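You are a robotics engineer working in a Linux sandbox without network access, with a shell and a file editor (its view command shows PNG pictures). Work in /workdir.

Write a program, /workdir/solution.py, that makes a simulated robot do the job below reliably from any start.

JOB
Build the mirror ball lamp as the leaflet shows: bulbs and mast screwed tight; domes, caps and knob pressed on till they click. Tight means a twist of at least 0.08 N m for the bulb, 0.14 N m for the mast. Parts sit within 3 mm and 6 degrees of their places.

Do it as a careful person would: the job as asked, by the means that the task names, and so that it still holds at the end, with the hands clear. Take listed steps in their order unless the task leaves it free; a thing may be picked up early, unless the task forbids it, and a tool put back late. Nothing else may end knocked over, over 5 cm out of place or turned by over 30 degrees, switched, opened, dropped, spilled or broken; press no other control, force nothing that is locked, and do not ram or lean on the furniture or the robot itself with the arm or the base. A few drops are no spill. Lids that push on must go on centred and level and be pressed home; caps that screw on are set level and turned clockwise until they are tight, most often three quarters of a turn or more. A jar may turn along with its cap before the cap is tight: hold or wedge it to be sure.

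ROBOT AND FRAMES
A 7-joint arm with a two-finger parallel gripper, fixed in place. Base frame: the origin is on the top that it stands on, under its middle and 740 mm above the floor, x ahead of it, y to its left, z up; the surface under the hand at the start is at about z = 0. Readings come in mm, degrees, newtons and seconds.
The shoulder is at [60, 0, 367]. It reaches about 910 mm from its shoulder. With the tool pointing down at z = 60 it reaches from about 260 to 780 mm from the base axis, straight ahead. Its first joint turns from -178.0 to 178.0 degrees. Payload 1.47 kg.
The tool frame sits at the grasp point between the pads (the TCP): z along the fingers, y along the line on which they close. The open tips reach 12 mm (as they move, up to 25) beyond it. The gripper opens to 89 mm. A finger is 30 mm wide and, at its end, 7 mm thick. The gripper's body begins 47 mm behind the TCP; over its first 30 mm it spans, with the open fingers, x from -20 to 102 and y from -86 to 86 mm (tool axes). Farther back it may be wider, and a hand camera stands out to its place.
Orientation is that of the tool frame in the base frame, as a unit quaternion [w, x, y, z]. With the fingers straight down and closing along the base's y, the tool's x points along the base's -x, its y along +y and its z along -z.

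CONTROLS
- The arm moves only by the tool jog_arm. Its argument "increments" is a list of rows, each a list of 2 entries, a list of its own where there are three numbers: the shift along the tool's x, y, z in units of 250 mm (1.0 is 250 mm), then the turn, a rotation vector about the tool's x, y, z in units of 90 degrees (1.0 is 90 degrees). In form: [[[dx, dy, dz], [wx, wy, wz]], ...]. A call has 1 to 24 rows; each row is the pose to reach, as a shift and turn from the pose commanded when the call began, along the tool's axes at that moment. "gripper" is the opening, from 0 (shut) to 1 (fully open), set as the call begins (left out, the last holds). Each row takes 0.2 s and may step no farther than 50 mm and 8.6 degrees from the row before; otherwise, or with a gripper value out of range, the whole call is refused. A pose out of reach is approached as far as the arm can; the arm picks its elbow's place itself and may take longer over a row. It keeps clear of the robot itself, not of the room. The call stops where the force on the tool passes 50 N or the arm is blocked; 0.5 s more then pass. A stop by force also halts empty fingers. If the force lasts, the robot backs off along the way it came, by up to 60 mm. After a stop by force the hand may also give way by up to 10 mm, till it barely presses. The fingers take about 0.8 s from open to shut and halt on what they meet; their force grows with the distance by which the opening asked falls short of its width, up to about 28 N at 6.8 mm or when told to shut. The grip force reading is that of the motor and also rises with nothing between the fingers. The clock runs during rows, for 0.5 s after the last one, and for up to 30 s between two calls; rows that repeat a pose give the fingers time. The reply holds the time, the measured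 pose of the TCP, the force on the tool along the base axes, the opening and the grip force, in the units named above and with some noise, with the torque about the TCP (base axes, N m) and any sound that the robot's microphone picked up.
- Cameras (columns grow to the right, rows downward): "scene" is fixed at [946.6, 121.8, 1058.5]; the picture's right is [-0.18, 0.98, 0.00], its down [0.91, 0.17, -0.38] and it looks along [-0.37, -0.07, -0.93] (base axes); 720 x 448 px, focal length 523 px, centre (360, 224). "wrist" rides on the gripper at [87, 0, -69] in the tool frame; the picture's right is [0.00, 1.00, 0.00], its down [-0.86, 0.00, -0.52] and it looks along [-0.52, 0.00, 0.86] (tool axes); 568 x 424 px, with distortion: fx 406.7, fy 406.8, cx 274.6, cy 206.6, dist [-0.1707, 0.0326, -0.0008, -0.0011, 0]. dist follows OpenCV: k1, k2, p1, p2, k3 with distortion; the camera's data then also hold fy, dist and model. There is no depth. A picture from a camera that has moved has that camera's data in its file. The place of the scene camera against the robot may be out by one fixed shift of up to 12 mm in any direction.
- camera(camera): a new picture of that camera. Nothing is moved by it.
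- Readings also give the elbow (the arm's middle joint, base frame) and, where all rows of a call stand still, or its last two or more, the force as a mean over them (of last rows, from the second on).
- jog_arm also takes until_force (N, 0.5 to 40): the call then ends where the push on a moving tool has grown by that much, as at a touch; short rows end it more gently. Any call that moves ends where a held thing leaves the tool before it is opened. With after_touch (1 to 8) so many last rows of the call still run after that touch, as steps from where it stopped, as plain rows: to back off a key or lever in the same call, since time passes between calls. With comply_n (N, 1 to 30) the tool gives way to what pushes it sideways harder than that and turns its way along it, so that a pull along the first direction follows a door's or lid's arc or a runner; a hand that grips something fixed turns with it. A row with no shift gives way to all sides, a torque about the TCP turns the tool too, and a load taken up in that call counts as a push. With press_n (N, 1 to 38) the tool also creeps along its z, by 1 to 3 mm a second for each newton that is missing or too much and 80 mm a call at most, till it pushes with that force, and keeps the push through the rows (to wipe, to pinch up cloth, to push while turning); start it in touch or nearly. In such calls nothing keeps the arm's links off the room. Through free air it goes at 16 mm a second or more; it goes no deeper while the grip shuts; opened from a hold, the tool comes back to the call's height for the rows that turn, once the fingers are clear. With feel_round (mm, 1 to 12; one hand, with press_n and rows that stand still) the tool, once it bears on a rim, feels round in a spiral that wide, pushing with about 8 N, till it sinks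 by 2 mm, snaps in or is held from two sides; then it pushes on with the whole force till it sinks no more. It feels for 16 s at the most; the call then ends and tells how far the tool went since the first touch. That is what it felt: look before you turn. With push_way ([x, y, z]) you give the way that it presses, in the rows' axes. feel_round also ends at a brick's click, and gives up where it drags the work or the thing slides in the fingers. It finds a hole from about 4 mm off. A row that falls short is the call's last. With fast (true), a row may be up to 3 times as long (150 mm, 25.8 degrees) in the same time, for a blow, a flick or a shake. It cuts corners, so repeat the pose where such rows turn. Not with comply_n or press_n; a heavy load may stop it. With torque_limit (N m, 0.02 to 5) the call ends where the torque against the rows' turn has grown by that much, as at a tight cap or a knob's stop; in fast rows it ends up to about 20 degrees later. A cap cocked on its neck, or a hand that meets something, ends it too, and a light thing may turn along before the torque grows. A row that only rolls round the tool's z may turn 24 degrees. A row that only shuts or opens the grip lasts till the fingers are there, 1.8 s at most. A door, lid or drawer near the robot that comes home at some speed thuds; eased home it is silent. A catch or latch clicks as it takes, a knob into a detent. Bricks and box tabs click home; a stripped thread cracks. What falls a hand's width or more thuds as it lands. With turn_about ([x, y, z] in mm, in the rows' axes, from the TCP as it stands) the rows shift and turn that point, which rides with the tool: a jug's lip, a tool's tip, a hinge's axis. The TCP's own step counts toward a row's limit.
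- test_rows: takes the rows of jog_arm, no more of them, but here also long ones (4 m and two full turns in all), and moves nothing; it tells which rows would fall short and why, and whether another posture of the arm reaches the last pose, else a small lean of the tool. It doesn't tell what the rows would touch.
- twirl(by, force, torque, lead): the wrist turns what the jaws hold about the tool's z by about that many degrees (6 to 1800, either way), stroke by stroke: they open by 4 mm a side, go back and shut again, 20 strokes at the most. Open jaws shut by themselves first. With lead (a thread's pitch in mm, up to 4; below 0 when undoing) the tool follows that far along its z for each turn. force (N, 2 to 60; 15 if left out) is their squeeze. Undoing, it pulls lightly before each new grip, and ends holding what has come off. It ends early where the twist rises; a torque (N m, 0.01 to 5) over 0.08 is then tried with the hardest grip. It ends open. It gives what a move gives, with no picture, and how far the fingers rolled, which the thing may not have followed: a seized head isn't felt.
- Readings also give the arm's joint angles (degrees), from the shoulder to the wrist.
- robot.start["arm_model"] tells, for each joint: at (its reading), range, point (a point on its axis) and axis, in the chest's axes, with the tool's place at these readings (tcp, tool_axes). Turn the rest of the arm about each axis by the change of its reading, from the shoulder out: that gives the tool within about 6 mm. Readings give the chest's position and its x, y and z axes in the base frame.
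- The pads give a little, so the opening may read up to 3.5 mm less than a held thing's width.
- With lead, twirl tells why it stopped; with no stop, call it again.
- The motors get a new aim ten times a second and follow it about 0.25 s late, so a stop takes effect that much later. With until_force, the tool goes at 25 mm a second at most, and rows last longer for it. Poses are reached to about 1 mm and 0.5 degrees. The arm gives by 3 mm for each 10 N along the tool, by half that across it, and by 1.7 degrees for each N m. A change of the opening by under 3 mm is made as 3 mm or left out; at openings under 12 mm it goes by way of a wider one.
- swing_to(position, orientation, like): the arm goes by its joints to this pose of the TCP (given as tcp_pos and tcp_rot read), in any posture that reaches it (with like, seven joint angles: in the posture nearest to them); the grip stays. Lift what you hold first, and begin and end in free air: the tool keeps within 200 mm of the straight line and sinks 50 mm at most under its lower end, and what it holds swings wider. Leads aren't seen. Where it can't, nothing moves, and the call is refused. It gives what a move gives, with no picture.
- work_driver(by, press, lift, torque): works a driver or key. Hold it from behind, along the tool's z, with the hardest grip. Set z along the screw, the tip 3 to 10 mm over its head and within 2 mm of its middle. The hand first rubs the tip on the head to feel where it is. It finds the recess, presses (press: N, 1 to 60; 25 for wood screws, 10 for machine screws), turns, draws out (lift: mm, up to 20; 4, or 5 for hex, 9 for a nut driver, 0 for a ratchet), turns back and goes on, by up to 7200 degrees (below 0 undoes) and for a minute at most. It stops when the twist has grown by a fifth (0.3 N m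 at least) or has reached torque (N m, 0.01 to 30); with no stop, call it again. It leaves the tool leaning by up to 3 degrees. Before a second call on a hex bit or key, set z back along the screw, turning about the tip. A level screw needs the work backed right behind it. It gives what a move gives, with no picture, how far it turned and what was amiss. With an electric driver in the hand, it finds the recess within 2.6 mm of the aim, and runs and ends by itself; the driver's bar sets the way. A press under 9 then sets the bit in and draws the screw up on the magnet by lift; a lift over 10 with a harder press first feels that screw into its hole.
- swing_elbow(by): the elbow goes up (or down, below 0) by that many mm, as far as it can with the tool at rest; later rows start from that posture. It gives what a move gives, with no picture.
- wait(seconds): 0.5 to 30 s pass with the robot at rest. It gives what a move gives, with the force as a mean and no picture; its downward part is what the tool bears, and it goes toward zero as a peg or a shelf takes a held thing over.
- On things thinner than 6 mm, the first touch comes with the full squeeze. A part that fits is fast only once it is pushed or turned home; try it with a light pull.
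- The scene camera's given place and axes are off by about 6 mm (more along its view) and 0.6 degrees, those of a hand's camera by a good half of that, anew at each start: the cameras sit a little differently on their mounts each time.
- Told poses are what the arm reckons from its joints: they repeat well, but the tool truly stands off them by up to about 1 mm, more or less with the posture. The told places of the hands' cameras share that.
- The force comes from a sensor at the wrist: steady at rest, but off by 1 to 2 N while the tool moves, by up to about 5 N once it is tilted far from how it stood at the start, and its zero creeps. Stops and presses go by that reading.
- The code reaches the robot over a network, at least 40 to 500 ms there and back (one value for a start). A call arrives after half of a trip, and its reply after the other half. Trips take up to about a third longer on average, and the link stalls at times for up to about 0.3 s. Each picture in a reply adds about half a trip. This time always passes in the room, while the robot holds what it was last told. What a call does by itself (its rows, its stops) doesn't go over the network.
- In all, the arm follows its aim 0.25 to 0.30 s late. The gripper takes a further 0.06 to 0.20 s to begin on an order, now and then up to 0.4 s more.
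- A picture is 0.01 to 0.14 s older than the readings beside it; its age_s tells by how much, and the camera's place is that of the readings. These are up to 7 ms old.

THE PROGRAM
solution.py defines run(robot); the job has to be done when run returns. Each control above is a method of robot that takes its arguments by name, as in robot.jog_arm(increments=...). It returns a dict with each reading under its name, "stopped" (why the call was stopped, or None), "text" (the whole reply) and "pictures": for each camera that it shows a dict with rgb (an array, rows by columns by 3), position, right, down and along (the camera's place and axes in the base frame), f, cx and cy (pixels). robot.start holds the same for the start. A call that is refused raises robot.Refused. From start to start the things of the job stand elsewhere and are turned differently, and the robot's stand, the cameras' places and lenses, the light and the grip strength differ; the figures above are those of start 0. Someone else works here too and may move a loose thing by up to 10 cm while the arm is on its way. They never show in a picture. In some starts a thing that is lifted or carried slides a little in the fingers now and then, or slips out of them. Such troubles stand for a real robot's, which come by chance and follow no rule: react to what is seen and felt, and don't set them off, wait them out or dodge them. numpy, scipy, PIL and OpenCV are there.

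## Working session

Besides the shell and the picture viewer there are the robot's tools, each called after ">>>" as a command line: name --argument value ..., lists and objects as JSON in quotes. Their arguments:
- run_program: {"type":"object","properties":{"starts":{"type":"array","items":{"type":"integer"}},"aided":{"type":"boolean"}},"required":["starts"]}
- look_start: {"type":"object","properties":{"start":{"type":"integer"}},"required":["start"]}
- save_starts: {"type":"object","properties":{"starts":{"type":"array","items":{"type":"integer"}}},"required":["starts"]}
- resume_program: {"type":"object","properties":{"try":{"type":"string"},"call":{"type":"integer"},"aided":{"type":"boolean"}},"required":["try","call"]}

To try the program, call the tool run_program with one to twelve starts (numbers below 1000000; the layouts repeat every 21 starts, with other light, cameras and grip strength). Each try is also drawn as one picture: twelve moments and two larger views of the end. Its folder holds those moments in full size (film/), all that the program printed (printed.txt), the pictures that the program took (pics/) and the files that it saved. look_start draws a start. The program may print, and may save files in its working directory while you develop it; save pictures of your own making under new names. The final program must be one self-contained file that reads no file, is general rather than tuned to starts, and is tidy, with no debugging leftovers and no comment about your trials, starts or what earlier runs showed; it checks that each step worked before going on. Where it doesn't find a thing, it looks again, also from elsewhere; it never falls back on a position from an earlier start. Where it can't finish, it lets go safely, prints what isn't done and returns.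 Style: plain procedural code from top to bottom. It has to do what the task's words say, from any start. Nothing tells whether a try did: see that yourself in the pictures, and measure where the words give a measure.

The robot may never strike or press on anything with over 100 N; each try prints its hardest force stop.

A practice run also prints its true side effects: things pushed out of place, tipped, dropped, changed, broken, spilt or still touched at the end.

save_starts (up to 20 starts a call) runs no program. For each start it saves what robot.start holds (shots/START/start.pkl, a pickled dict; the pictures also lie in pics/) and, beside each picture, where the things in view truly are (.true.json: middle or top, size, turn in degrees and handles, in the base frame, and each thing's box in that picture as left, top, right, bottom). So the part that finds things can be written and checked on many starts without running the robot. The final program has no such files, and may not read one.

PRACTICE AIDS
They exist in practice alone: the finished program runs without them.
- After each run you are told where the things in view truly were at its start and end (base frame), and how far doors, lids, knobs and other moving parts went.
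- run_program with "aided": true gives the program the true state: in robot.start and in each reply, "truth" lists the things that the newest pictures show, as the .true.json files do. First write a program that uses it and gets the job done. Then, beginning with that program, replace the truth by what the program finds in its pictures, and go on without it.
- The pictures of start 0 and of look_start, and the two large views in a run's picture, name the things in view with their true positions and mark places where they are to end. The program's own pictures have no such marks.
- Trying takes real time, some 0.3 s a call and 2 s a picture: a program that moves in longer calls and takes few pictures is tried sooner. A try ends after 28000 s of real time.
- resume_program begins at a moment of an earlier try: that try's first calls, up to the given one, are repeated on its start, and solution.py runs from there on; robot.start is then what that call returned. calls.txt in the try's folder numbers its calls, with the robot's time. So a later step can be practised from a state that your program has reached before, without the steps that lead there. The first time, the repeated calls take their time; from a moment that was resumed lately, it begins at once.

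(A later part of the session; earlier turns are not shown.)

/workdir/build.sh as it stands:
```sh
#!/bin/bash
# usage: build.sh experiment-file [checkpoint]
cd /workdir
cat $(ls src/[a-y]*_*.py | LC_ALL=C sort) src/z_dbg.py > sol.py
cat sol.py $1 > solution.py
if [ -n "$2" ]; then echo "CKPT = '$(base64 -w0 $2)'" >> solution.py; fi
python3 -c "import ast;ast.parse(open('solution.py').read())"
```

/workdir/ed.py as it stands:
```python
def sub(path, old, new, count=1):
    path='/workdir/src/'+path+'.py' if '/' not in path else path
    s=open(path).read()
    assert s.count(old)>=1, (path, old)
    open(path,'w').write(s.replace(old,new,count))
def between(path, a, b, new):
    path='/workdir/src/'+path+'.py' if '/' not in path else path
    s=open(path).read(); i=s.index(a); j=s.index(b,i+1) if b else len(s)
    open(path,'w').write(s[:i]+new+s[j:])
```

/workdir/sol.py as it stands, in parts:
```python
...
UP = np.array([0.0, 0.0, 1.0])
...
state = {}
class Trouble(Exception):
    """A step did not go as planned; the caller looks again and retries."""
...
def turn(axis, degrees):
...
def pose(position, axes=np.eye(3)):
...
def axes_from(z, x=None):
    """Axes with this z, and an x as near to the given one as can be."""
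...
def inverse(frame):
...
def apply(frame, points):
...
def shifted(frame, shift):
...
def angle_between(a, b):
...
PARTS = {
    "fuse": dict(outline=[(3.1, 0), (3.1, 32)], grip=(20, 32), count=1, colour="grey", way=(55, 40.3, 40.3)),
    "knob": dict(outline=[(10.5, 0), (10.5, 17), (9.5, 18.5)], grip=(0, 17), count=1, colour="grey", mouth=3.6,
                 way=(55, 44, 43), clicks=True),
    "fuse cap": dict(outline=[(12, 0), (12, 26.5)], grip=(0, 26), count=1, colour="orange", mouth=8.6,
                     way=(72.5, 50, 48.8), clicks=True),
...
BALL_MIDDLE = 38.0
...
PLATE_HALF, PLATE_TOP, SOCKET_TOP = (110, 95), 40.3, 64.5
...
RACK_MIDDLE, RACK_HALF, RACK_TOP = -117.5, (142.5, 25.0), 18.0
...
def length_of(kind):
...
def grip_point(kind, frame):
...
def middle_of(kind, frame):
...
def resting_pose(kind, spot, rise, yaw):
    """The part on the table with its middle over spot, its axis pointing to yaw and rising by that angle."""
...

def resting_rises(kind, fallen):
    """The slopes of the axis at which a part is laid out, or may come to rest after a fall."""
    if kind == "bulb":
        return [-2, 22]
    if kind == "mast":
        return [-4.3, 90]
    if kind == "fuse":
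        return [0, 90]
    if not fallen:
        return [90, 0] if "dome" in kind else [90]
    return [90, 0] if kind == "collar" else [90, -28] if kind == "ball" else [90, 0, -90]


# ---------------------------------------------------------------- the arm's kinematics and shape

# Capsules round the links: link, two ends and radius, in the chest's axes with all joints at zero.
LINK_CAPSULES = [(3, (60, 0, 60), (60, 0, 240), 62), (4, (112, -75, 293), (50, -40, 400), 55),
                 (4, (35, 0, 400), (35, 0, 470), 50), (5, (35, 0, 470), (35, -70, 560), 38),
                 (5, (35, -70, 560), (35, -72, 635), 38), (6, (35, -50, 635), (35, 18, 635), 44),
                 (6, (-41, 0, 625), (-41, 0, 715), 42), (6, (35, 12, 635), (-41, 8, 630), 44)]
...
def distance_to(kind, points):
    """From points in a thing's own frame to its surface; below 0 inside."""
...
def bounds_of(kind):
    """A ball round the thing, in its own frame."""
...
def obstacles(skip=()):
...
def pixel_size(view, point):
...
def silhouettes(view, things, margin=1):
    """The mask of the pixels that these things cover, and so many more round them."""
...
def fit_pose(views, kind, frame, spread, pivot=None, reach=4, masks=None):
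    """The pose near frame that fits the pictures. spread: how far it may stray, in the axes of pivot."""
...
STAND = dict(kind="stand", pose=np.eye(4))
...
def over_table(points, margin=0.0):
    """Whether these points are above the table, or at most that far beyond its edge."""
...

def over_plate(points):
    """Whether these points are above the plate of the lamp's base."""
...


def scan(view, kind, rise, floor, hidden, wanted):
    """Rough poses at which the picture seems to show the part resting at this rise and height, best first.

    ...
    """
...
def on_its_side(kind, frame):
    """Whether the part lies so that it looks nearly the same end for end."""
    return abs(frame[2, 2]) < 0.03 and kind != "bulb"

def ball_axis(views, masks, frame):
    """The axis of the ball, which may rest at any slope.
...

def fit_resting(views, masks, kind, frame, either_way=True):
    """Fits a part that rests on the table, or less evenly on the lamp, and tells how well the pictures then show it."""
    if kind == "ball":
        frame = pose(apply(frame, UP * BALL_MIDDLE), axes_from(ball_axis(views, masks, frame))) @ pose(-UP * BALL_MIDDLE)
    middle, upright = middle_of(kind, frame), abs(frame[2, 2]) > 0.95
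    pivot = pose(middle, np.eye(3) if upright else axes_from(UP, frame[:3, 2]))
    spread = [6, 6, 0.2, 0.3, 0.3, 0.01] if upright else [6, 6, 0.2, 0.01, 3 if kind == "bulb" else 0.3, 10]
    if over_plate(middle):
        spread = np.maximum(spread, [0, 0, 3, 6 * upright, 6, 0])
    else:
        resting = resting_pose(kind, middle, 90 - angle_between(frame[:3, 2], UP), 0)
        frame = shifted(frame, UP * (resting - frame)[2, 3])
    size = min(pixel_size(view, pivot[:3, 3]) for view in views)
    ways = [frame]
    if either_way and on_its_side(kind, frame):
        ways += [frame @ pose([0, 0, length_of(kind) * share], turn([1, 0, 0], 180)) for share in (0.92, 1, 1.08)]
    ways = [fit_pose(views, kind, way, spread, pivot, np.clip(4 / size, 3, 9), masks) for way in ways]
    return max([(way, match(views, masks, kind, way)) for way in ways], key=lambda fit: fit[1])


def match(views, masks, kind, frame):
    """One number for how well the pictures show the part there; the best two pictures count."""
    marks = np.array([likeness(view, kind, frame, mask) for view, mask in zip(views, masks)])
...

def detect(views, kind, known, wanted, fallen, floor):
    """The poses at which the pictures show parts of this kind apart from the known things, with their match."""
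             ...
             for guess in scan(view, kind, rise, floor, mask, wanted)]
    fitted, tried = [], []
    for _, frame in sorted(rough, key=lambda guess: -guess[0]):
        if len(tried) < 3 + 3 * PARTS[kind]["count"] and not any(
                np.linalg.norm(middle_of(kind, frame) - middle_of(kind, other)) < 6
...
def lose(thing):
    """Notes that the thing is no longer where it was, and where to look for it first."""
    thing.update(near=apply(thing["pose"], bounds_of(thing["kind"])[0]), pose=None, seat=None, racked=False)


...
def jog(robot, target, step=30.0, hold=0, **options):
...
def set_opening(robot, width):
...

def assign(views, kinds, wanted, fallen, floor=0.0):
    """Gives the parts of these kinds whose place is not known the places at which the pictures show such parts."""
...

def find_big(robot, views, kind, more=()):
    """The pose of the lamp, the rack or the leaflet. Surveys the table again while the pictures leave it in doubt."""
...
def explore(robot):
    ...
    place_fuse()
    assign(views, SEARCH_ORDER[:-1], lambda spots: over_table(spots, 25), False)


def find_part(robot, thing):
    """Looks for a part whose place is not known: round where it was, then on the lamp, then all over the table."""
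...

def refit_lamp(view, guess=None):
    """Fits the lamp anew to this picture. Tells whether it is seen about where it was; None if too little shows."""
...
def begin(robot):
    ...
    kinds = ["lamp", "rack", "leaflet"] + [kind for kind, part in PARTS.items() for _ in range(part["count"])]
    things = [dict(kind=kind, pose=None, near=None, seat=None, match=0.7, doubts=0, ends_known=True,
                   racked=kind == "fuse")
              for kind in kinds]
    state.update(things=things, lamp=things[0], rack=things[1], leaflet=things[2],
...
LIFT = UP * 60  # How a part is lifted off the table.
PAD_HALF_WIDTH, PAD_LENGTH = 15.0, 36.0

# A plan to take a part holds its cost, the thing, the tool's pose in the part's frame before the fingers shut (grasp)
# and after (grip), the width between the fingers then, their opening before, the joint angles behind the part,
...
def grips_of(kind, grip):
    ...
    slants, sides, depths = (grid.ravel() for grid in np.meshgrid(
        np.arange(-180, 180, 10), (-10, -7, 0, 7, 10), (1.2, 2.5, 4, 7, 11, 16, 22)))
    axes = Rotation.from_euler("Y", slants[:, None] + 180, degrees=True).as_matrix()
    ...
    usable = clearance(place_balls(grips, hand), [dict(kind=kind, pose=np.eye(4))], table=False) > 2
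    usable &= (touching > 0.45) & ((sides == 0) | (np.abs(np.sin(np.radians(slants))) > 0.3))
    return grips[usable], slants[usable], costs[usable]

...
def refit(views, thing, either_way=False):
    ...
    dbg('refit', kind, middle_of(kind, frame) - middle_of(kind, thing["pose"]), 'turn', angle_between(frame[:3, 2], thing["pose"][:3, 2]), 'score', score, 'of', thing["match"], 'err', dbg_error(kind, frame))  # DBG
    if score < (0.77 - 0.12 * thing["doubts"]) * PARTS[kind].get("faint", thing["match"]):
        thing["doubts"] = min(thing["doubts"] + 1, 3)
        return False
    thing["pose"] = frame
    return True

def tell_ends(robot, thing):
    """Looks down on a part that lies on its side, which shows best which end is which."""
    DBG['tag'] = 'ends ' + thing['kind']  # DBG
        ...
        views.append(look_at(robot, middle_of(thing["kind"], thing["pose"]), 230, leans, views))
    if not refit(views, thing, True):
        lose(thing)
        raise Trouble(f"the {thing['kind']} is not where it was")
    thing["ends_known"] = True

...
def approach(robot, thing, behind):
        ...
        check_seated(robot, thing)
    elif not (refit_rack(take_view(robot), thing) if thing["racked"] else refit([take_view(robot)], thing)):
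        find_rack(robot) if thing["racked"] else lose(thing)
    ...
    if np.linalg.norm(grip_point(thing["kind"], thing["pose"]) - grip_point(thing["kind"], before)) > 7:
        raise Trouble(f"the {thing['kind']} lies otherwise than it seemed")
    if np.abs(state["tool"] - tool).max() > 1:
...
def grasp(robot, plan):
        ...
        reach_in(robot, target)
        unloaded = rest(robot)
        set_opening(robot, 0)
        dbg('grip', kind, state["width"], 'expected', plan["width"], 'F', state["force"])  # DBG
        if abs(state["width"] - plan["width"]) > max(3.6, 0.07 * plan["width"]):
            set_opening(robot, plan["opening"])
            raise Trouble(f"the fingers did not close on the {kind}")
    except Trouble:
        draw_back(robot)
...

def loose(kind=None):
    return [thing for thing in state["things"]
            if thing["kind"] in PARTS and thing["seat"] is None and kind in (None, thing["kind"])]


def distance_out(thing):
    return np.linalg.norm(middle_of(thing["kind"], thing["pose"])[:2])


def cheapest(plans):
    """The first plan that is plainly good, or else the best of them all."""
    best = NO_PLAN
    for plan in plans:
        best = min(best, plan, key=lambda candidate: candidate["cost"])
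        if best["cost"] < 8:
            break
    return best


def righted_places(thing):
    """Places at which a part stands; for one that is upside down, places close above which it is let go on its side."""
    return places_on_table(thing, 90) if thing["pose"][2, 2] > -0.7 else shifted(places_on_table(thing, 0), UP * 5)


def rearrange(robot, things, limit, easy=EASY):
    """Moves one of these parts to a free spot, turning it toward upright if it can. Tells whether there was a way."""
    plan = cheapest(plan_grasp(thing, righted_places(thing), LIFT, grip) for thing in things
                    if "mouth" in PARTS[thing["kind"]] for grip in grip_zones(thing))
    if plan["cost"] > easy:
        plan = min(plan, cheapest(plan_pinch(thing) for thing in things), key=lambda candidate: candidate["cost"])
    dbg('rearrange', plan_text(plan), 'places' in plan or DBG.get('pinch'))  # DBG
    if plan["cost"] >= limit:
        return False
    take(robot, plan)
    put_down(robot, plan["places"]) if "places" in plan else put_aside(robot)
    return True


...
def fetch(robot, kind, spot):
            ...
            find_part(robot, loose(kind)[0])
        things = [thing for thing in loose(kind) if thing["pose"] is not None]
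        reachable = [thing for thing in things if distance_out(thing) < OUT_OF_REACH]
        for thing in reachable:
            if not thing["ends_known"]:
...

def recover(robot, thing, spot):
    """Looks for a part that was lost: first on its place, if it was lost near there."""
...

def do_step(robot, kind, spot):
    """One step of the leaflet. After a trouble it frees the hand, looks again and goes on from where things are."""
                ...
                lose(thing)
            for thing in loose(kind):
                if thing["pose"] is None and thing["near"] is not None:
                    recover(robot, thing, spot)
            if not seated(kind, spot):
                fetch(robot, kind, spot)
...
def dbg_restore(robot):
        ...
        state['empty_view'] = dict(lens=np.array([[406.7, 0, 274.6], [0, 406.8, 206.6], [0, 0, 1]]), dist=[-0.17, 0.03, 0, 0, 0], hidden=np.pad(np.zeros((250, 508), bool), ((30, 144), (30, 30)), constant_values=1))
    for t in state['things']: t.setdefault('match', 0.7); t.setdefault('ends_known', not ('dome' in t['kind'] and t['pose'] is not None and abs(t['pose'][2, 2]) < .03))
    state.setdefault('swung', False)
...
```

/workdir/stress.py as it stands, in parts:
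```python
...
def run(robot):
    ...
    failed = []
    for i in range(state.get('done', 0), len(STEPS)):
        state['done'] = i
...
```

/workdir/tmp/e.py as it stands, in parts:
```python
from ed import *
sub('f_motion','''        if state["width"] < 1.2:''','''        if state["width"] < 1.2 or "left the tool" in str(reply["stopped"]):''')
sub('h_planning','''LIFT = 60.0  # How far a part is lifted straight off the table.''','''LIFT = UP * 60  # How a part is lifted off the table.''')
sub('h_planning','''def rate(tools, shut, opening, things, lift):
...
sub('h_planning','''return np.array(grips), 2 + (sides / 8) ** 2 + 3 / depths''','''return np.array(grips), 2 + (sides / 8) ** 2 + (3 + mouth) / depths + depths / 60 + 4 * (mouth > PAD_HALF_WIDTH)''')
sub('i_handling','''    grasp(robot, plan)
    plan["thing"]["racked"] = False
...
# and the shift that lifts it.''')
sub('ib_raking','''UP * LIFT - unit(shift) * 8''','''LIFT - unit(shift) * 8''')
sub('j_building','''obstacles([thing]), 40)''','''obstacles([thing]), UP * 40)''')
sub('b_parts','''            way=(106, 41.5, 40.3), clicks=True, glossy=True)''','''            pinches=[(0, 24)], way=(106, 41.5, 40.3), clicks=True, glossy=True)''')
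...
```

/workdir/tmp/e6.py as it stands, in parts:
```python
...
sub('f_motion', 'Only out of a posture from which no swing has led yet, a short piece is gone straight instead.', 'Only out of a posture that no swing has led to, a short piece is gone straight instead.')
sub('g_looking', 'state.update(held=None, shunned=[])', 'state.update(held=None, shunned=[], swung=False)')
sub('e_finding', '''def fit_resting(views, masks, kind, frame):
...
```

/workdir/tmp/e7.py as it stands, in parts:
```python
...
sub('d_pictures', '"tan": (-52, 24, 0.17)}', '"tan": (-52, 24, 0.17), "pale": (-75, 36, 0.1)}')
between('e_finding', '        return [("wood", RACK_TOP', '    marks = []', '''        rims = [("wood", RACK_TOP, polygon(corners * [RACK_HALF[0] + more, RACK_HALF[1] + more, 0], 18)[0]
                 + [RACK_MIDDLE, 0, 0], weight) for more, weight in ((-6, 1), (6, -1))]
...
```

```bash
cd /workdir; export PYTHONPATH=.:$PYTHONPATH; cp -r src bak/src_037; cat > tmp/e1.py <<'E'
from ed import *
# parts
sub('b_parts','way=(55, 40.3, 40.3)','way=(55, 46, 40.3)')
between('b_parts','def resting_rises',None,'''def resting_rises(kind, fallen):
    """The slopes of the axis at which a part is laid out, or may come to rest after a fall."""
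    if kind == "bulb":
        return [-2, 22]
    if kind == "mast":
        return [-4.3, 90]
    if kind == "fuse":
        return [0, 90]
    if not fallen:
        return [90, 0] if "dome" in kind else [90]
    return [90, 0] if kind == "collar" else [90, -28] if kind == "ball" else [90, 0, -90]


def leaning_rises(kind):
    """The slopes at which it may lean on something else."""
    return [] if kind == "ball" else [-16, 10, 22] if kind == "mast" else [-60, -30, 30, 60]


''')
# motion
sub('f_motion','''    thing.update(near=apply(thing["pose"], bounds_of(thing["kind"])[0]), pose=None, seat=None, racked=False)
''','''    thing.update(near=middle_of(thing["kind"], thing["pose"]), pose=None, seat=None, racked=False)
    thing["missed_at"].append(thing["near"])
''')
# finding
between('e_finding','def over_plate','def scan','''def over(thing, points, margin=0.0):
    """The same for the lamp's base or the rack."""
    return distance_to(thing["kind"], apply(inverse(thing["pose"]), np.reshape(points, (-1, 3))) * [1, 1, 0]) < margin


''')
between('e_finding','def fit_resting','def match','''def fit_resting(views, masks, kind, frame, either_way=True):
    """Fits a part that rests on the table, or less evenly on something else. Tells how well the pictures show it."""
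    if kind == "ball":
        frame = pose(apply(frame, UP * BALL_MIDDLE), axes_from(ball_axis(views, masks, frame))) @ pose(-UP * BALL_MIDDLE)
    middle, upright, rise = middle_of(kind, frame), abs(frame[2, 2]) > 0.95, 90 - angle_between(frame[:3, 2], UP)
    pivot = pose(middle, np.eye(3) if upright else axes_from(UP, frame[:3, 2]))
    spread = [6, 6, 0.2, 0.3, 0.3, 0.01] if upright else [6, 6, 0.2, 0.01, 3 if kind == "bulb" else 0.3, 10]
    raised = (frame - resting_pose(kind, middle, rise, 0))[2, 3]
    leaning = kind != "ball" and np.abs(np.subtract(resting_rises(kind, True), rise)).min() > (13 if kind == "bulb" else 5)
    if raised > 9 or leaning:
        spread = np.maximum(spread, [0, 0, 3, 6 * upright, 6, 0])
    else:
        frame = shifted(frame, -UP * raised)
    size = min(pixel_size(view, pivot[:3, 3]) for view in views)
    ways = [frame]
    if either_way and on_its_side(kind, frame):
        ways += [frame @ pose([0, 0, length_of(kind) * share], turn([1, 0, 0], 180)) for share in (0.92, 1, 1.08)]
    ways = [fit_pose(views, kind, way, spread, pivot, np.clip(4 / size, 3, 9), masks) for way in ways]
    return max([(way, match(views, masks, kind, way)) for way in ways], key=lambda fit: fit[1])


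''')
between('e_finding','def detect','    fitted, tried','''def detect(views, kind, rises, wanted, base=None):
    """The poses at which the pictures show parts of this kind apart from the known things, with their match.

    They rest at these rises on the table, or on the lamp or the rack if that is given as their base.
    """
    known, floor = obstacles(), {"lamp": PLATE_TOP, "rack": RACK_TOP}[base["kind"]] if base else 0.0
    masks = [view["hidden"] | silhouettes(view, obstacles([base]) + [STAND], 2) for view in views]
    rough = [guess for view, mask in zip(views, masks) for rise in rises
             for guess in scan(view, kind, rise, floor, mask, wanted)]
''')
sub('e_finding','len(tried) < 3 + 3 * PARTS[kind]["count"]','len(tried) < 2 * len(rises) + 3 * PARTS[kind]["count"]')
# looking
between('g_looking','def assign','def find_big','''def loose(kind=None):
    return [thing for thing in state["things"]
            if thing["kind"] in PARTS and thing["seat"] is None and kind in (None, thing["kind"])]


def least_match(kind):
    return 0.5 if PARTS[kind]["colour"] == "grey" else 0.33


def found_at(thing, frame, score):
    thing.update(pose=frame, match=min(score, 0.75), ends_known=not on_its_side(thing["kind"], frame))


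def on_table(spots):
    return over_table(spots, 25)


def take_stock(views, fallen):
    """Finds all parts that lie loose on the table anew in these pictures."""
    things = [thing for thing in loose() if not thing["racked"] and not (fallen and strayed(thing))]
    for thing in things:
        thing["pose"] = None
    for kind in SEARCH_ORDER:
        lost = [thing for thing in things if thing["kind"] == kind]
        found = detect(views, kind, resting_rises(kind, fallen), on_table) if lost else []
        dbg('assign', kind, [round(float(s), 2) for _, s in found[:len(lost) + 1]]) if lost else None  # DBG
        for thing, (frame, score) in zip(lost, found):
            if score > least_match(kind):
                found_at(thing, frame, score)


def strayed(thing):
    """Whether a loose part is known to lie on the lamp."""
    return thing["pose"] is not None and over(state["lamp"], thing["pose"][:3, 3], 5)[0]


''')
sub('g_looking','''    assign(views, SEARCH_ORDER[:-1], lambda spots: over_table(spots, 25), False)
''','''    take_stock(views, False)
''')
between('g_looking','def find_part','def refit_lamp','''def searches(robot, thing):
    """Looks for a part round where it was, then on the lamp, then all over the table. Yields the finds of each stage.

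    After repeated misses it allows that the part leans on something, or has pushed others from their places.
    """
    kind, views, stubborn = thing["kind"], [], thing["doubts"] > 1
    rises = resting_rises(kind, True) + leaning_rises(kind) * stubborn
    if thing["near"] is not None:
        near = thing["near"] * [1, 1, 0]
        for leans in ((0, 20), (20,)):
            views.append(look_at(robot, near, 400, leans, views))
        yield detect(views, kind, rises, lambda spots: np.linalg.norm(spots - near, axis=1) < 260)
    close = find_lamp(robot)
    for _ in range(2):
        close.append(look_at(robot, apply(state["lamp"]["pose"], UP * PLATE_TOP), 300, (20,), close))
    overhang = length_of(kind) / 2
    yield detect(close, kind, rises, lambda spots: over(state["lamp"], spots, overhang), state["lamp"])
    views += [*close, *survey(robot, state["table"], 445 - 30 * thing["doubts"])]
    if stubborn:
        take_stock(views, True)
        thing["pose"] = None
    yield detect(views, kind, rises, on_table)
    yield detect(views, kind, rises, lambda spots: over(state["rack"], spots, overhang), state["rack"])


def find_part(robot, thing):
    """Finds a part whose place is not known. A place counts the less, the more often the part was missed there."""
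    kind, best = thing["kind"], (-np.inf, None, 0)
    for finds in searches(robot, thing):
        dbg('assign', kind, [round(float(s), 2) for _, s in finds[:3]])  # DBG
        for frame, score in finds:
            misses = sum(np.linalg.norm(middle_of(kind, frame) - spot) < 15 for spot in thing["missed_at"])
            if score > least_match(kind) - 0.04 * thing["doubts"] and score - 0.1 * misses > best[0]:
                best = (score - 0.1 * misses, frame, score)
        if best[0] > least_match(kind) + 0.1:
            break
    if best[1] is None:
        thing.update(near=None, doubts=min(thing["doubts"] + 1, 3))
        raise Trouble(f"the {kind} is not to be seen")
    dbg('found', kind, best[0], best[2], middle_of(kind, best[1]), 'err', dbg_error(kind, best[1]))  # DBG
    found_at(thing, *best[1:])


''')
sub('g_looking','''match=0.7, doubts=0, ends_known=True,
                   racked=kind == "fuse")
              for kind in kinds]''','''missed_at=[], match=0.7, doubts=0, ends_known=True,
                   racked=kind == "fuse") for kind in kinds]''')
between('ib_raking','def loose','def distance_out','')
# planning
sub('h_planning','PAD_HALF_WIDTH, PAD_LENGTH = 15.0, 36.0\n','PAD_HALF_WIDTH, PAD_LENGTH = 15.0, 36.0\nTHIN = 8.0  # Only the very tips or corners of the fingers get round a thinner part where it lies.\n')
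sub('h_planning','(-10, -7, 0, 7, 10), (1.2','(-13, -10, -7, 0, 7, 10, 13), (1.2')
sub('h_planning','''    usable &= (touching > 0.45) & ((sides == 0) | (np.abs(np.sin(np.radians(slants))) > 0.3))
''','''    usable &= np.where(np.abs(sides) > 10, (width < THIN) & (depths < 2), touching > 0.45)
    usable &= (sides == 0) | (np.abs(np.sin(np.radians(slants))) > 0.3)
''')
# handling
sub('i_handling','''    if score < (0.77 - 0.12 * thing["doubts"]) * PARTS[kind].get("faint", thing["match"]):
        thing["doubts"] = min(thing["doubts"] + 1, 3)
        return False
''','''    if score < (0.77 - 0.12 * thing["doubts"]) * PARTS[kind].get("faint", thing["match"]):
        return False
''')
sub('i_handling','''def tell_ends(robot, thing):
    """Looks down on a part that lies on its side, which shows best which end is which."""''','''def inspect(robot, thing):
    """Looks down on a loose part from two sides, which shows best whether it is there and which end is which."""''')
sub('i_handling','''    if not refit(views, thing, True):
        lose(thing)
''','''    if not refit(views, thing, True):
        thing["doubts"] = min(thing["doubts"] + 1, 3)
        lose(thing)
''')
between('i_handling','    elif not (refit_rack(take_view','        raise Trouble(f"the {thing[\'kind\']} lies otherwise','''    elif thing["racked"]:
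        if not refit_rack(take_view(robot), thing):
            find_rack(robot)
            raise Trouble("the fuse is not where it was")
    elif not refit([take_view(robot)], thing):
        inspect(robot, thing)
    moved = np.linalg.norm(grip_point(thing["kind"], thing["pose"]) - grip_point(thing["kind"], before))
    if moved > 7 or angle_between(thing["pose"][:3, 2], before[:3, 2]) > 30:
''')
sub('i_handling','''        unloaded = rest(robot)
        set_opening(robot, 0)
''','''        unloaded = rest(robot)
        if plan["width"] < THIN and abs(thing["pose"][2, 2]) < 0.5:
            jog(robot, shifted(target, -UP * 5), step=1, until_force=3)
            ease(robot, unloaded[0], 1)
            dbg('touched', (state["tool"] - target)[:3, 3], state["force"] - unloaded[0])  # DBG
        set_opening(robot, 0)
''')
sub('j_building','tell_ends(robot, thing)','inspect(robot, thing)')
sub('j_building','''        things = [thing for thing in loose(kind) if thing["pose"] is not None]
''','''        things = [thing for thing in loose(kind) if thing["pose"] is not None]
        things = [thing for thing in things if strayed(thing)] or things
''')
sub('j_building','''            for thing in loose(kind):
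                if thing["pose"] is None and thing["near"] is not None:
                    recover(robot, thing, spot)
''','''            for thing in loose():
                if thing["pose"] is None and thing["near"] is not None:
                    recover(robot, thing, spot) if thing["kind"] == kind else find_part(robot, thing)
''')
sub('z_dbg',"t.setdefault('match', 0.7);","t.setdefault('match', 0.7); t.setdefault('missed_at', []);")
E
python3 tmp/e1.py; grep -n "over_plate\|assign(\|tell_ends\|lose(" src/*.py | grep -v "def lose" | cut -c1-120; ./build.sh empty.py; cat smoke.py | head -60
```

```text
src/f_motion.py:25:            lose(thing)
src/g_looking.py:127:                 and np.allclose(thing["seat"][:2, 3], spot)), None)
src/i_handling.py:47:        lose(thing)
src/i_handling.py:101:        lose(thing)
src/i_handling.py:158:            lose(thing)
src/ib_raking.py:113:            lose(thing)
src/j_building.py:28:    lose(things[0])
src/j_building.py:219:                lose(thing)
"""Kinematics-only dry run of the building logic (no physics, pictures ignored)."""
from t_plan import *
from scipy.spatial.transform import Rotation
class Fake:
    class Refused(Exception): pass
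    def __init__(s): s.q=np.array([0,-5,0,110,0,75,0.]); s.w=89.; s.clock=0; s.T=S.tool_poses(s.q[None])[0]; s.tq=0
    def rep(s,**k):
        x,y,z,w=Rotation.from_matrix(s.T[:3,:3]).as_quat()
        return {'clock':s.clock,'tcp_pos':s.T[:3,3].tolist(),'tcp_rot':[w,x,y,z],'joint angles':s.q.tolist(),'width':s.w,'ft_force':[0,0,0],'ft_torque':[0,0,s.tq],'stopped':None,**k}
    def goto(s,T):
        q,ok=S.solve_joints(T[None],s.q[None],rounds=12,settle=0); s.q=q[0]; s.T=T
        if not ok[0]: print('   unreachable in jog',s.q.round())
    def jog_arm(s,increments,gripper=None,press_n=None,turn_about=None,**k):
        assert 1<=len(increments)<=24
        json.dumps([increments,gripper,k,turn_about]); T0=s.T
        if gripper is not None: s.w=max(gripper*89,WIDTH[0] if gripper==0 else 0); s.tq=0
        if turn_about: s.tq+=.1; return s.rep()
        d,r=increments[-1]; s.goto(T0@S.pose(np.array(d)*250,S.turn_matrix(np.array(r)*90))); s.clock+=.2*len(increments)+.6
        return s.rep(**(dict(heard='snap') if press_n else {}))
    def swing_to(s,position,orientation,like):
        s.clock+=np.abs(s.q-like).max()/40+.6; s.q=np.array(like); s.T=S.tool_poses(s.q[None])[0]; return s.rep()
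    def wait(s,seconds): return s.rep()
    def twirl(s,**k): return s.rep(stopped='torque asked for')
WIDTH=[0]
grasp=S.grasp
def grasp2(robot,plan): WIDTH[0]=plan['width']; return grasp(robot,plan)
S.grasp=grasp2; hf=S.holds_fast; S.holds_fast=lambda r,u: hf(r,u) or True
S.take_view=lambda r:None; S.refit=S.refit_rack=lambda v,t:True; S.refit_lamp=lambda v:True; S.refit_held=lambda v:0; S.check_seated=lambda r,t:None
d=S.dbg; S.dbg=lambda *a: d(*a) if a[0] in('TROUBLE','rearrange') or (a[0]=='carry' and a[1]>9) else None
travel=S.travel
def travel2(r,b):
    try: travel(r,b)
    except S.Trouble:
        pickle.dump((S.state['joints'],b,S.dbg_state()),open(f'tmp/route{n}.pkl','wb')); raise
S.travel=travel2
def fp(r,t): pickle.dump(S.dbg_state(),open(f'tmp/stuck{n}.pkl','wb')); raise SystemExit('stuck')
S.lose=lambda t: fp(0,t)
for n in map(int,sys.argv[1:]):
    known=setup(n); t0=time.time()
    for t in known: t.update(near=None,doubts=0,ends_known=True,racked=t['kind']=='fuse')
    r=Fake(); S.note(r.rep()); print('layout',n,flush=True)
    for kind,spot in S.STEPS:
        if not S.do_step(r,kind,spot): print('FAILED',kind); break
    print('  t',round(time.time()-t0),'clock',round(r.clock),flush=True)
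```

```bash
cd /workdir; export PYTHONPATH=.:$PYTHONPATH; cat > tmp/e2.py <<'E'
from ed import *
sub('e_finding','abs(frame[2, 2]) < 0.03 and kind != "bulb"','abs(frame[2, 2]) < 0.2 and "mouth" in PARTS[kind] and kind != "ball"')
sub('e_finding','len(tried) < 2 * len(rises)','len(tried) <= 2 * len(rises)')
sub('g_looking','if not thing["racked"] and not (fallen and strayed(thing))]','if not (thing is state["held"] or thing["racked"] or strayed(thing))]')
between('g_looking','def strayed','def find_big','')
sub('g_looking','def take_stock','''def strayed(thing):
    """Whether a loose part is known to lie on the lamp."""
    return thing["pose"] is not None and over(state["lamp"], middle_of(thing["kind"], thing["pose"]))[0]


def take_stock''')
between('j_building','def recover','def do_step','''def fell_home(robot, thing, spot):
    """Whether a part that was lost near its place is seen to sit on it."""
    kind = thing["kind"]
    if np.linalg.norm((thing["near"] - apply(state["lamp"]["pose"], [*spot, 0]))[:2]) < 40 and not seated(kind, spot):
        for height in PARTS[kind]["way"][2:0:-1][:1 + (kind in SCREWED)]:
            if seen_seated(robot, kind, pose([*spot, height])):
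                thing["seat"] = pose([*spot, height])
                set_lamp(state["lamp"]["pose"])
                return True
    return False


''')
sub('j_building','''                if thing["pose"] is None and thing["near"] is not None:
                    recover(robot, thing, spot) if thing["kind"] == kind else find_part(robot, thing)
''','''                lost = thing["pose"] is None and thing["near"] is not None
                if lost and not (thing["kind"] == kind and fell_home(robot, thing, spot)):
                    find_part(robot, thing)
''')
sub('./smoke.py','t.update(near=None,','t.update(missed_at=[],near=None,')
sub('./smoke2.py','t.update(near=None,','t.update(missed_at=[],near=None,')
E
python3 tmp/e2.py; ./build.sh empty.py; for l in 1 4 7 10; do python3 smoke2.py $l $l fuse; done
```

```text
## fuse 0
0|0 ===== fuse c15.0/sl-30/tilt60/o18 322.5
0|0 rearrange c5.3/sl90/tilt0/o14 (0,0,14,np.float64(6.2),0.0)
0|22 ===== fuse c8.5/sl-30/tilt60/o18 424.8
   -> True 6
## fuse 90
0|0 ===== fuse c2.2/sl-10/tilt10/o18 322.5
   -> True 2
## fuse 0
0|0 ===== fuse c12.5/sl90/tilt0/o18 323.1
0|0 rearrange c4.8/sl-90/tilt0/o14 (0,0,14,np.float64(6.2),0.0)
0|24 ===== fuse c7.7/sl-30/tilt60/o18 410.4
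   -> True 5
## fuse 90
0|0 ===== fuse c2.2/sl-10/tilt10/o18 323.1
   -> True 2
## fuse 0
0|0 ===== fuse c14.2/sl-30/tilt60/o18 405.0
0|0 rearrange c4.1/sl-90/tilt0/o14 (0,0,14,np.float64(6.2),0.0)
0|23 ===== fuse c7.7/sl-30/tilt60/o18 400.9
   -> True 5
## fuse 90
0|0 ===== fuse c2.0/sl-0/tilt0/o18 405.0
   -> True 2
## fuse 0
0|0 ===== fuse NONE 468.2
0|0 rearrange NONE None
0|0 rearrange NONE None
   -> stuck 6
## fuse 90
0|0 ===== fuse c3.5/sl-0/tilt0/o18 468.2
   -> True 4
```

```bash
cd /workdir; export PYTHONPATH=.:$PYTHONPATH; sed -e "s/for i in range(state.get('done', 0), len(STEPS)):/for i in range(1):/" -e "s/DROP\['armed'\] = DROP\['rng'\].random() < .*/DROP['armed'] = True/" stress.py > stress1.py; ./build.sh stress1.py; tail -15 solution.py
```

```text
def run(robot):
    robot = Counting(robot)
    begin(robot) if not dbg_restore(robot) else note(robot.start)
    DROP['rng'] = random.Random(int(abs(robot.start['tcp_pos'][0] * 10 + robot.start['pictures']['scene']['rgb'].sum() % 1000)) if 'CKPT' not in globals() else 1)
    explore(robot) if 'CKPT' not in globals() else None
    failed = []
    for i in range(1):
        state['done'] = i
        DROP['armed'] = True
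        if not do_step(robot, *STEPS[i]):
            failed.append(STEPS[i][0]); dbg('TROUBLE FAILED', STEPS[i][0])
            if STEPS[i][0] == 'mast': break
    dbg_checkpoint('end')
    stand_clear(robot)
    print('failed', failed)
```

>>> run_program --starts '[1,4,7,10,13,16]' --aided true

```text
start 1: the program ran to its end; ended at 213 s after 95 calls; force stops 0; side effects: none; picture: runs/038_start1/film.png
truly, at the start (base frame, mm): lamp base middle [495.0, 141.0, 33.0], turned 45.0 degrees; reflector middle [456.0, -49.0, 8.0], turned -56.0 degrees; reflector middle [423.0, -232.0, 8.0], turned -168.0 degrees; reflector middle [279.0, -179.0, 8.0], turned 39.0 degrees; reflector middle [399.0, -120.0, 8.0], turned 15.0 degrees; fuse middle [700.0, 99.0, 21.0], turned 45.0 degrees; collar middle [664.0, 250.0, 7.0], turned -150.0 degrees; mirror ball middle [688.0, 491.0, 45.0], turned -78.0 degrees; bulb middle [592.0, -70.0, 13.0], turned -24.0 degrees; red dome middle [320.0, 94.0, 38.0], turned 48.0 degrees; bulb middle [687.0, 170.0, 13.0], turned -4.0 degrees; yellow dome middle [801.0, 225.0, 25.0], turned 9.0 degrees; bulb middle [496.0, -175.0, 13.0], turned -27.0 degrees; green dome middle [301.0, -93.0, 38.0], turned 25.0 degrees; bulb middle [593.0, 258.0, 13.0], turned 27.0 degrees; blue dome middle [381.0, 13.0, 25.0], turned -106.0 degrees
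truly, at the end (base frame, mm): 
fuse: the fuse was dropped
failed []

start 4: the program ran to its end; ended at 1548 s after 617 calls; force stops 0; side effects: none; picture: runs/038_start4/film.png
truly, at the start (base frame, mm): lamp base middle [456.0, 80.0, 33.0], turned 150.0 degrees; reflector middle [409.0, -203.0, 8.0], turned 40.0 degrees; reflector middle [337.0, -268.0, 8.0], turned 39.0 degrees; reflector middle [392.0, -300.0, 8.0], turned -29.0 degrees; reflector middle [236.0, -355.0, 8.0], turned -155.0 degrees; fuse middle [665.0, -7.0, 21.0], turned 45.0 degrees; collar middle [752.0, 60.0, 7.0], turned 141.0 degrees; mirror ball middle [620.0, 191.0, 45.0], turned -130.0 degrees; bulb middle [265.0, -133.0, 13.0], turned 41.0 degrees; bulb middle [723.0, -27.0, 13.0], turned -52.0 degrees; yellow dome middle [739.0, 304.0, 25.0], turned -104.0 degrees; bulb middle [669.0, 113.0, 13.0], turned 35.0 degrees; green dome middle [210.0, -64.0, 38.0], turned 43.0 degrees; bulb middle [590.0, -189.0, 11.0], turned -45.0 degrees; blue dome middle [356.0, -71.0, 38.0], turned 21.0 degrees; fuse cap middle [868.0, 198.0, 14.0], turned -116.0 degrees
truly, at the end (base frame, mm): lamp base middle [456.0, 80.0, 33.0], turned 150.0 degrees; reflector middle [409.0, -203.0, 8.0], turned 40.0 degrees; reflector middle [337.0, -268.0, 8.0], turned 39.0 degrees; reflector middle [392.0, -300.0, 8.0], turned -29.0 degrees; reflector middle [236.0, -355.0, 8.0], turned -155.0 degrees; fuse middle [120.0, -400.0, 3.0], turned 61.0 degrees; collar middle [752.0, 60.0, 7.0], turned 141.0 degrees; mirror ball middle [620.0, 191.0, 45.0], turned -130.0 degrees; bulb middle [265.0, -133.0, 13.0], turned 41.0 degrees; red dome middle [260.0, 22.0, 25.0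], turned -146.0 degrees; bulb middle [723.0, -27.0, 13.0], turned -52.0 degrees; yellow dome middle [739.0, 304.0, 25.0], turned -104.0 degrees; bulb middle [669.0, 113.0, 13.0], turned 35.0 degrees; green dome middle [210.0, -64.0, 38.0], turned 43.0 degrees; bulb middle [590.0, -189.0, 11.0], turned -45.0 degrees; blue dome middle [356.0, -71.0, 38.0], turned 21.0 degrees
fuse: the fuse was dropped
fuse: the fuse is not where it was
fuse: the fuse is not where it was
fuse: the fuse is not where it was
fuse: there is no way to take the fuse
fuse: the fingers did not close on the fuse
fuse: the fuse is not where it was
fuse: the fingers did not close on the fuse
fuse: the fingers did not close on the fuse
fuse: the fingers did not close on the fuse
fuse: the fuse is not where it was
fuse: the fuse is not where it was
fuse: the fingers did not close on the fuse
fuse: the fingers did not close on the fuse
fuse: there is no way to take the fuse
fuse: the mast is not where it was
fuse: the fuse is not where it was
fuse: there is no way to take the fuse
fuse: there is no way to take the fuse
fuse: the fuse is not where it was
failed ['fuse']

start 7: the program ran to its end; ended at 437 s after 247 calls; force stops 0; side effects: none; picture: runs/038_start7/film.png
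truly, at the start (base frame, mm): lamp base middle [522.0, 72.0, 33.0], turned -35.0 degrees; reflector middle [490.0, -206.0, 8.0], turned 46.0 degrees; reflector middle [542.0, -244.0, 8.0], turned -87.0 degrees; reflector middle [419.0, -159.0, 8.0], turned 136.0 degrees; reflector middle [478.0, -284.0, 8.0], turned 170.0 degrees; fuse middle [735.0, -7.0, 21.0], turned 45.0 degrees; collar middle [698.0, 306.0, 7.0], turned -151.0 degrees; mirror ball middle [660.0, 203.0, 45.0], turned 44.0 degrees; bulb middle [399.0, -68.0, 13.0], turned 5.0 degrees; red dome middle [339.0, 6.0, 25.0], turned -120.0 degrees; bulb middle [624.0, -211.0, 13.0], turned -60.0 degrees; yellow dome middle [555.0, 360.0, 25.0], turned -105.0 degrees; bulb middle [630.0, -41.0, 13.0], turned -135.0 degrees; green dome middle [352.0, -295.0, 25.0], turned 100.0 degrees; bulb middle [739.0, 61.0, 13.0], turned -65.0 degrees; blue dome middle [270.0, -75.0, 25.0], turned -143.0 degrees
truly, at the end (base frame, mm): lamp base middle [522.0, 72.0, 33.0], turned -35.0 degrees; reflector middle [490.0, -206.0, 8.0], turned 46.0 degrees; reflector middle [542.0, -244.0, 8.0], turned -87.0 degrees; reflector middle [419.0, -159.0, 8.0], turned 136.0 degrees; reflector middle [478.0, -284.0, 8.0], turned 170.0 degrees; fuse middle [542.0, 127.0, 43.0], turned -36.0 degrees; collar middle [698.0, 306.0, 7.0], turned -151.0 degrees; mirror ball middle [660.0, 203.0, 45.0], turned 44.0 degrees; bulb middle [399.0, -68.0, 13.0], turned 5.0 degrees; red dome middle [339.0, 6.0, 25.0], turned -120.0 degrees; bulb middle [624.0, -211.0, 13.0], turned -60.0 degrees; yellow dome middle [555.0, 360.0, 25.0], turned -105.0 degrees; bulb middle [630.0, -41.0, 13.0], turned -135.0 degrees; green dome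 middle [352.0, -295.0, 25.0], turned 100.0 degrees; bulb middle [740.0, 62.0, 13.0], turned -66.0 degrees; blue dome middle [270.0, -75.0, 25.0], turned -143.0 degrees
fuse: the fuse was dropped
fuse: the fuse is not seen in its place
fuse: the fingers did not close on the fuse
fuse: the fuse is not where it was
fuse: there is no way to take the fuse
failed []

start 10: the program ran to its end; ended at 1177 s after 596 calls; force stops 0; side effects: none; picture: runs/038_start10/film.png
truly, at the start (base frame, mm): lamp base middle [318.0, -389.0, 33.0], turned -45.0 degrees; reflector middle [40.0, -400.0, 8.0], turned 82.0 degrees; reflector middle [110.0, -211.0, 8.0], turned 3.0 degrees; reflector middle [62.0, -281.0, 8.0], turned 120.0 degrees; reflector middle [-2.0, -327.0, 8.0], turned -101.0 degrees; collar middle [186.0, -598.0, 7.0], turned 44.0 degrees; mirror ball middle [519.0, -438.0, 45.0], turned 151.0 degrees; bulb middle [286.0, -548.0, 13.0], turned 44.0 degrees; red dome middle [283.0, -196.0, 25.0], turned 113.0 degrees; bulb middle [73.0, -470.0, 13.0], turned -150.0 degrees; yellow dome middle [489.0, -556.0, 25.0], turned -141.0 degrees; bulb middle [146.0, -342.0, 13.0], turned -148.0 degrees; green dome middle [-83.0, -262.0, 25.0], turned 93.0 degrees; bulb middle [383.0, -579.0, 13.0], turned 79.0 degrees; blue dome middle [181.0, -126.0, 25.0], turned 93.0 degrees; fuse cap middle [451.0, -731.0, 14.0], turned 30.0 degrees
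truly, at the end (base frame, mm): lamp base middle [318.0, -389.0, 33.0], turned -45.0 degrees; reflector middle [40.0, -400.0, 8.0], turned 82.0 degrees; reflector middle [110.0, -211.0, 8.0], turned 3.0 degrees; reflector middle [62.0, -281.0, 8.0], turned 120.0 degrees; reflector middle [-2.0, -327.0, 8.0], turned -101.0 degrees; fuse middle [309.0, -570.0, 3.0], turned 65.0 degrees; collar middle [186.0, -598.0, 7.0], turned 44.0 degrees; mirror ball middle [519.0, -438.0, 45.0], turned 151.0 degrees; bulb middle [290.0, -542.0, 13.0], turned 51.0 degrees; red dome middle [283.0, -196.0, 25.0], turned 113.0 degrees; bulb middle [73.0, -470.0, 13.0], turned -150.0 degrees; yellow dome middle [489.0, -556.0, 25.0], turned -141.0 degrees; bulb middle [146.0, -342.0, 13.0], turned -148.0 degrees; green dome middle [-83.0, -262.0, 25.0], turned 93.0 degrees; bulb middle [383.0, -579.0, 13.0], turned 79.0 degrees; blue dome middle [181.0, -126.0, 25.0], turned 93.0 degrees
fuse: the fuse was dropped
fuse: the fuse is not where it was
fuse: the fuse is not where it was
fuse: the fingers did not close on the fuse
fuse: the fuse is not where it was
fuse: the fuse is not where it was
fuse: the fingers did not close on the fuse
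fuse: the fuse is not where it was
fuse: the fuse is not where it was
fuse: the fingers did not close on the fuse
fuse: the fingers did not close on the fuse
fuse: the fuse is not where it was
fuse: the fingers did not close on the fuse
fuse: the fuse is not where it was
fuse: the fuse is not where it was
fuse: the fingers did not close on the fuse
fuse: the fingers did not close on the fuse
fuse: the fingers did not close on the fuse
fuse: the fingers did not close on the fuse
fuse: the fingers did not close on the fuse
failed ['fuse']

start 13: the program ran to its end; ended at 354 s after 166 calls; force stops 0; side effects: none; picture: runs/038_start13/film.png
truly, at the start (base frame, mm): lamp base middle [424.0, 141.0, 33.0], turned 45.0 degrees; reflector middle [286.0, -245.0, 8.0], turned -50.0 degrees; reflector middle [326.0, 12.0, 8.0], turned -83.0 degrees; reflector middle [577.0, -41.0, 8.0], turned -51.0 degrees; reflector middle [391.0, -93.0, 8.0], turned -157.0 degrees; fuse middle [629.0, 99.0, 21.0], turned 45.0 degrees; collar middle [744.0, 289.0, 7.0], turned 100.0 degrees; mirror ball middle [730.0, 176.0, 45.0], turned -56.0 degrees; bulb middle [479.0, 26.0, 13.0], turned 158.0 degrees; red dome middle [246.0, 66.0, 25.0], turned -157.0 degrees; bulb middle [571.0, 114.0, 13.0], turned 111.0 degrees; yellow dome middle [613.0, 298.0, 25.0], turned 160.0 degrees; bulb middle [529.0, 69.0, 13.0], turned 112.0 degrees; green dome middle [435.0, -169.0, 25.0], turned -154.0 degrees; bulb middle [566.0, 228.0, 13.0], turned 15.0 degrees; blue dome middle [197.0, -227.0, 25.0], turned 25.0 degrees
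truly, at the end (base frame, mm): lamp base middle [424.0, 141.0, 33.0], turned 45.0 degrees; reflector middle [286.0, -245.0, 8.0], turned -50.0 degrees; reflector middle [326.0, 12.0, 8.0], turned -83.0 degrees; reflector middle [577.0, -41.0, 8.0], turned -51.0 degrees; reflector middle [391.0, -93.0, 8.0], turned -157.0 degrees; fuse middle [382.0, 180.0, 55.0], turned 58.0 degrees; collar middle [744.0, 289.0, 7.0], turned 100.0 degrees; mirror ball middle [730.0, 176.0, 45.0], turned -56.0 degrees; bulb middle [479.0, 26.0, 13.0], turned 158.0 degrees; red dome middle [246.0, 66.0, 25.0], turned -157.0 degrees; bulb middle [571.0, 114.0, 13.0], turned 111.0 degrees; yellow dome middle [613.0, 298.0, 25.0], turned 160.0 degrees; bulb middle [529.0, 69.0, 13.0], turned 112.0 degrees; green dome middle [435.0, -169.0, 25.0], turned -154.0 degrees; bulb middle [566.0, 228.0, 13.0], turned 15.0 degrees; blue dome middle [197.0, -227.0, 25.0], turned 25.0 degrees
fuse: the fuse was dropped
fuse: the fuse is not where it was
fuse: the fuse is not where it was
fuse: the fuse is not where it was
fuse: the fuse is not where it was
failed []

start 16: the program ran to its end; ended at 126 s after 73 calls; force stops 0; side effects: none; picture: runs/038_start16/film.png
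truly, at the start (base frame, mm): lamp base middle [451.0, 225.0, 33.0], turned -49.0 degrees; reflector middle [401.0, -6.0, 8.0], turned 134.0 degrees; reflector middle [274.0, -150.0, 8.0], turned 61.0 degrees; reflector middle [328.0, 16.0, 8.0], turned 28.0 degrees; reflector middle [385.0, -120.0, 8.0], turned 74.0 degrees; fuse middle [673.0, 203.0, 21.0], turned 42.0 degrees; collar middle [477.0, 441.0, 7.0], turned 133.0 degrees; mirror ball middle [772.0, 321.0, 45.0], turned -22.0 degrees; bulb middle [541.0, 32.0, 13.0], turned -42.0 degrees; red dome middle [238.0, 155.0, 25.0], turned 32.0 degrees; bulb middle [326.0, -87.0, 13.0], turned -110.0 degrees; yellow dome middle [532.0, 586.0, 25.0], turned -64.0 degrees; bulb middle [458.0, -51.0, 13.0], turned -59.0 degrees; green dome middle [232.0, -5.0, 38.0], turned 41.0 degrees; bulb middle [641.0, 357.0, 13.0], turned -176.0 degrees; blue dome middle [273.0, 75.0, 38.0], turned 66.0 degrees
truly, at the end (base frame, mm): lamp base middle [451.0, 225.0, 33.0], turned -49.0 degrees; reflector middle [401.0, -6.0, 8.0], turned 134.0 degrees; reflector middle [274.0, -150.0, 8.0], turned 61.0 degrees; reflector middle [328.0, 16.0, 8.0], turned 28.0 degrees; reflector middle [385.0, -120.0, 8.0], turned 74.0 degrees; fuse middle [502.0, 269.0, 56.0], turned 78.0 degrees; collar middle [477.0, 441.0, 7.0], turned 133.0 degrees; mirror ball middle [772.0, 321.0, 45.0], turned -22.0 degrees; bulb middle [541.0, 32.0, 13.0], turned -42.0 degrees; red dome middle [238.0, 155.0, 25.0], turned 32.0 degrees; bulb middle [326.0, -87.0, 13.0], turned -110.0 degrees; yellow dome middle [532.0, 586.0, 25.0], turned -64.0 degrees; bulb middle [458.0, -51.0, 13.0], turned -59.0 degrees; green dome middle [232.0,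 -5.0, 38.0], turned 41.0 degrees; bulb middle [641.0, 357.0, 13.0], turned -176.0 degrees; blue dome middle [273.0, 75.0, 38.0], turned 66.0 degrees
fuse: the fuse was dropped
failed []
```

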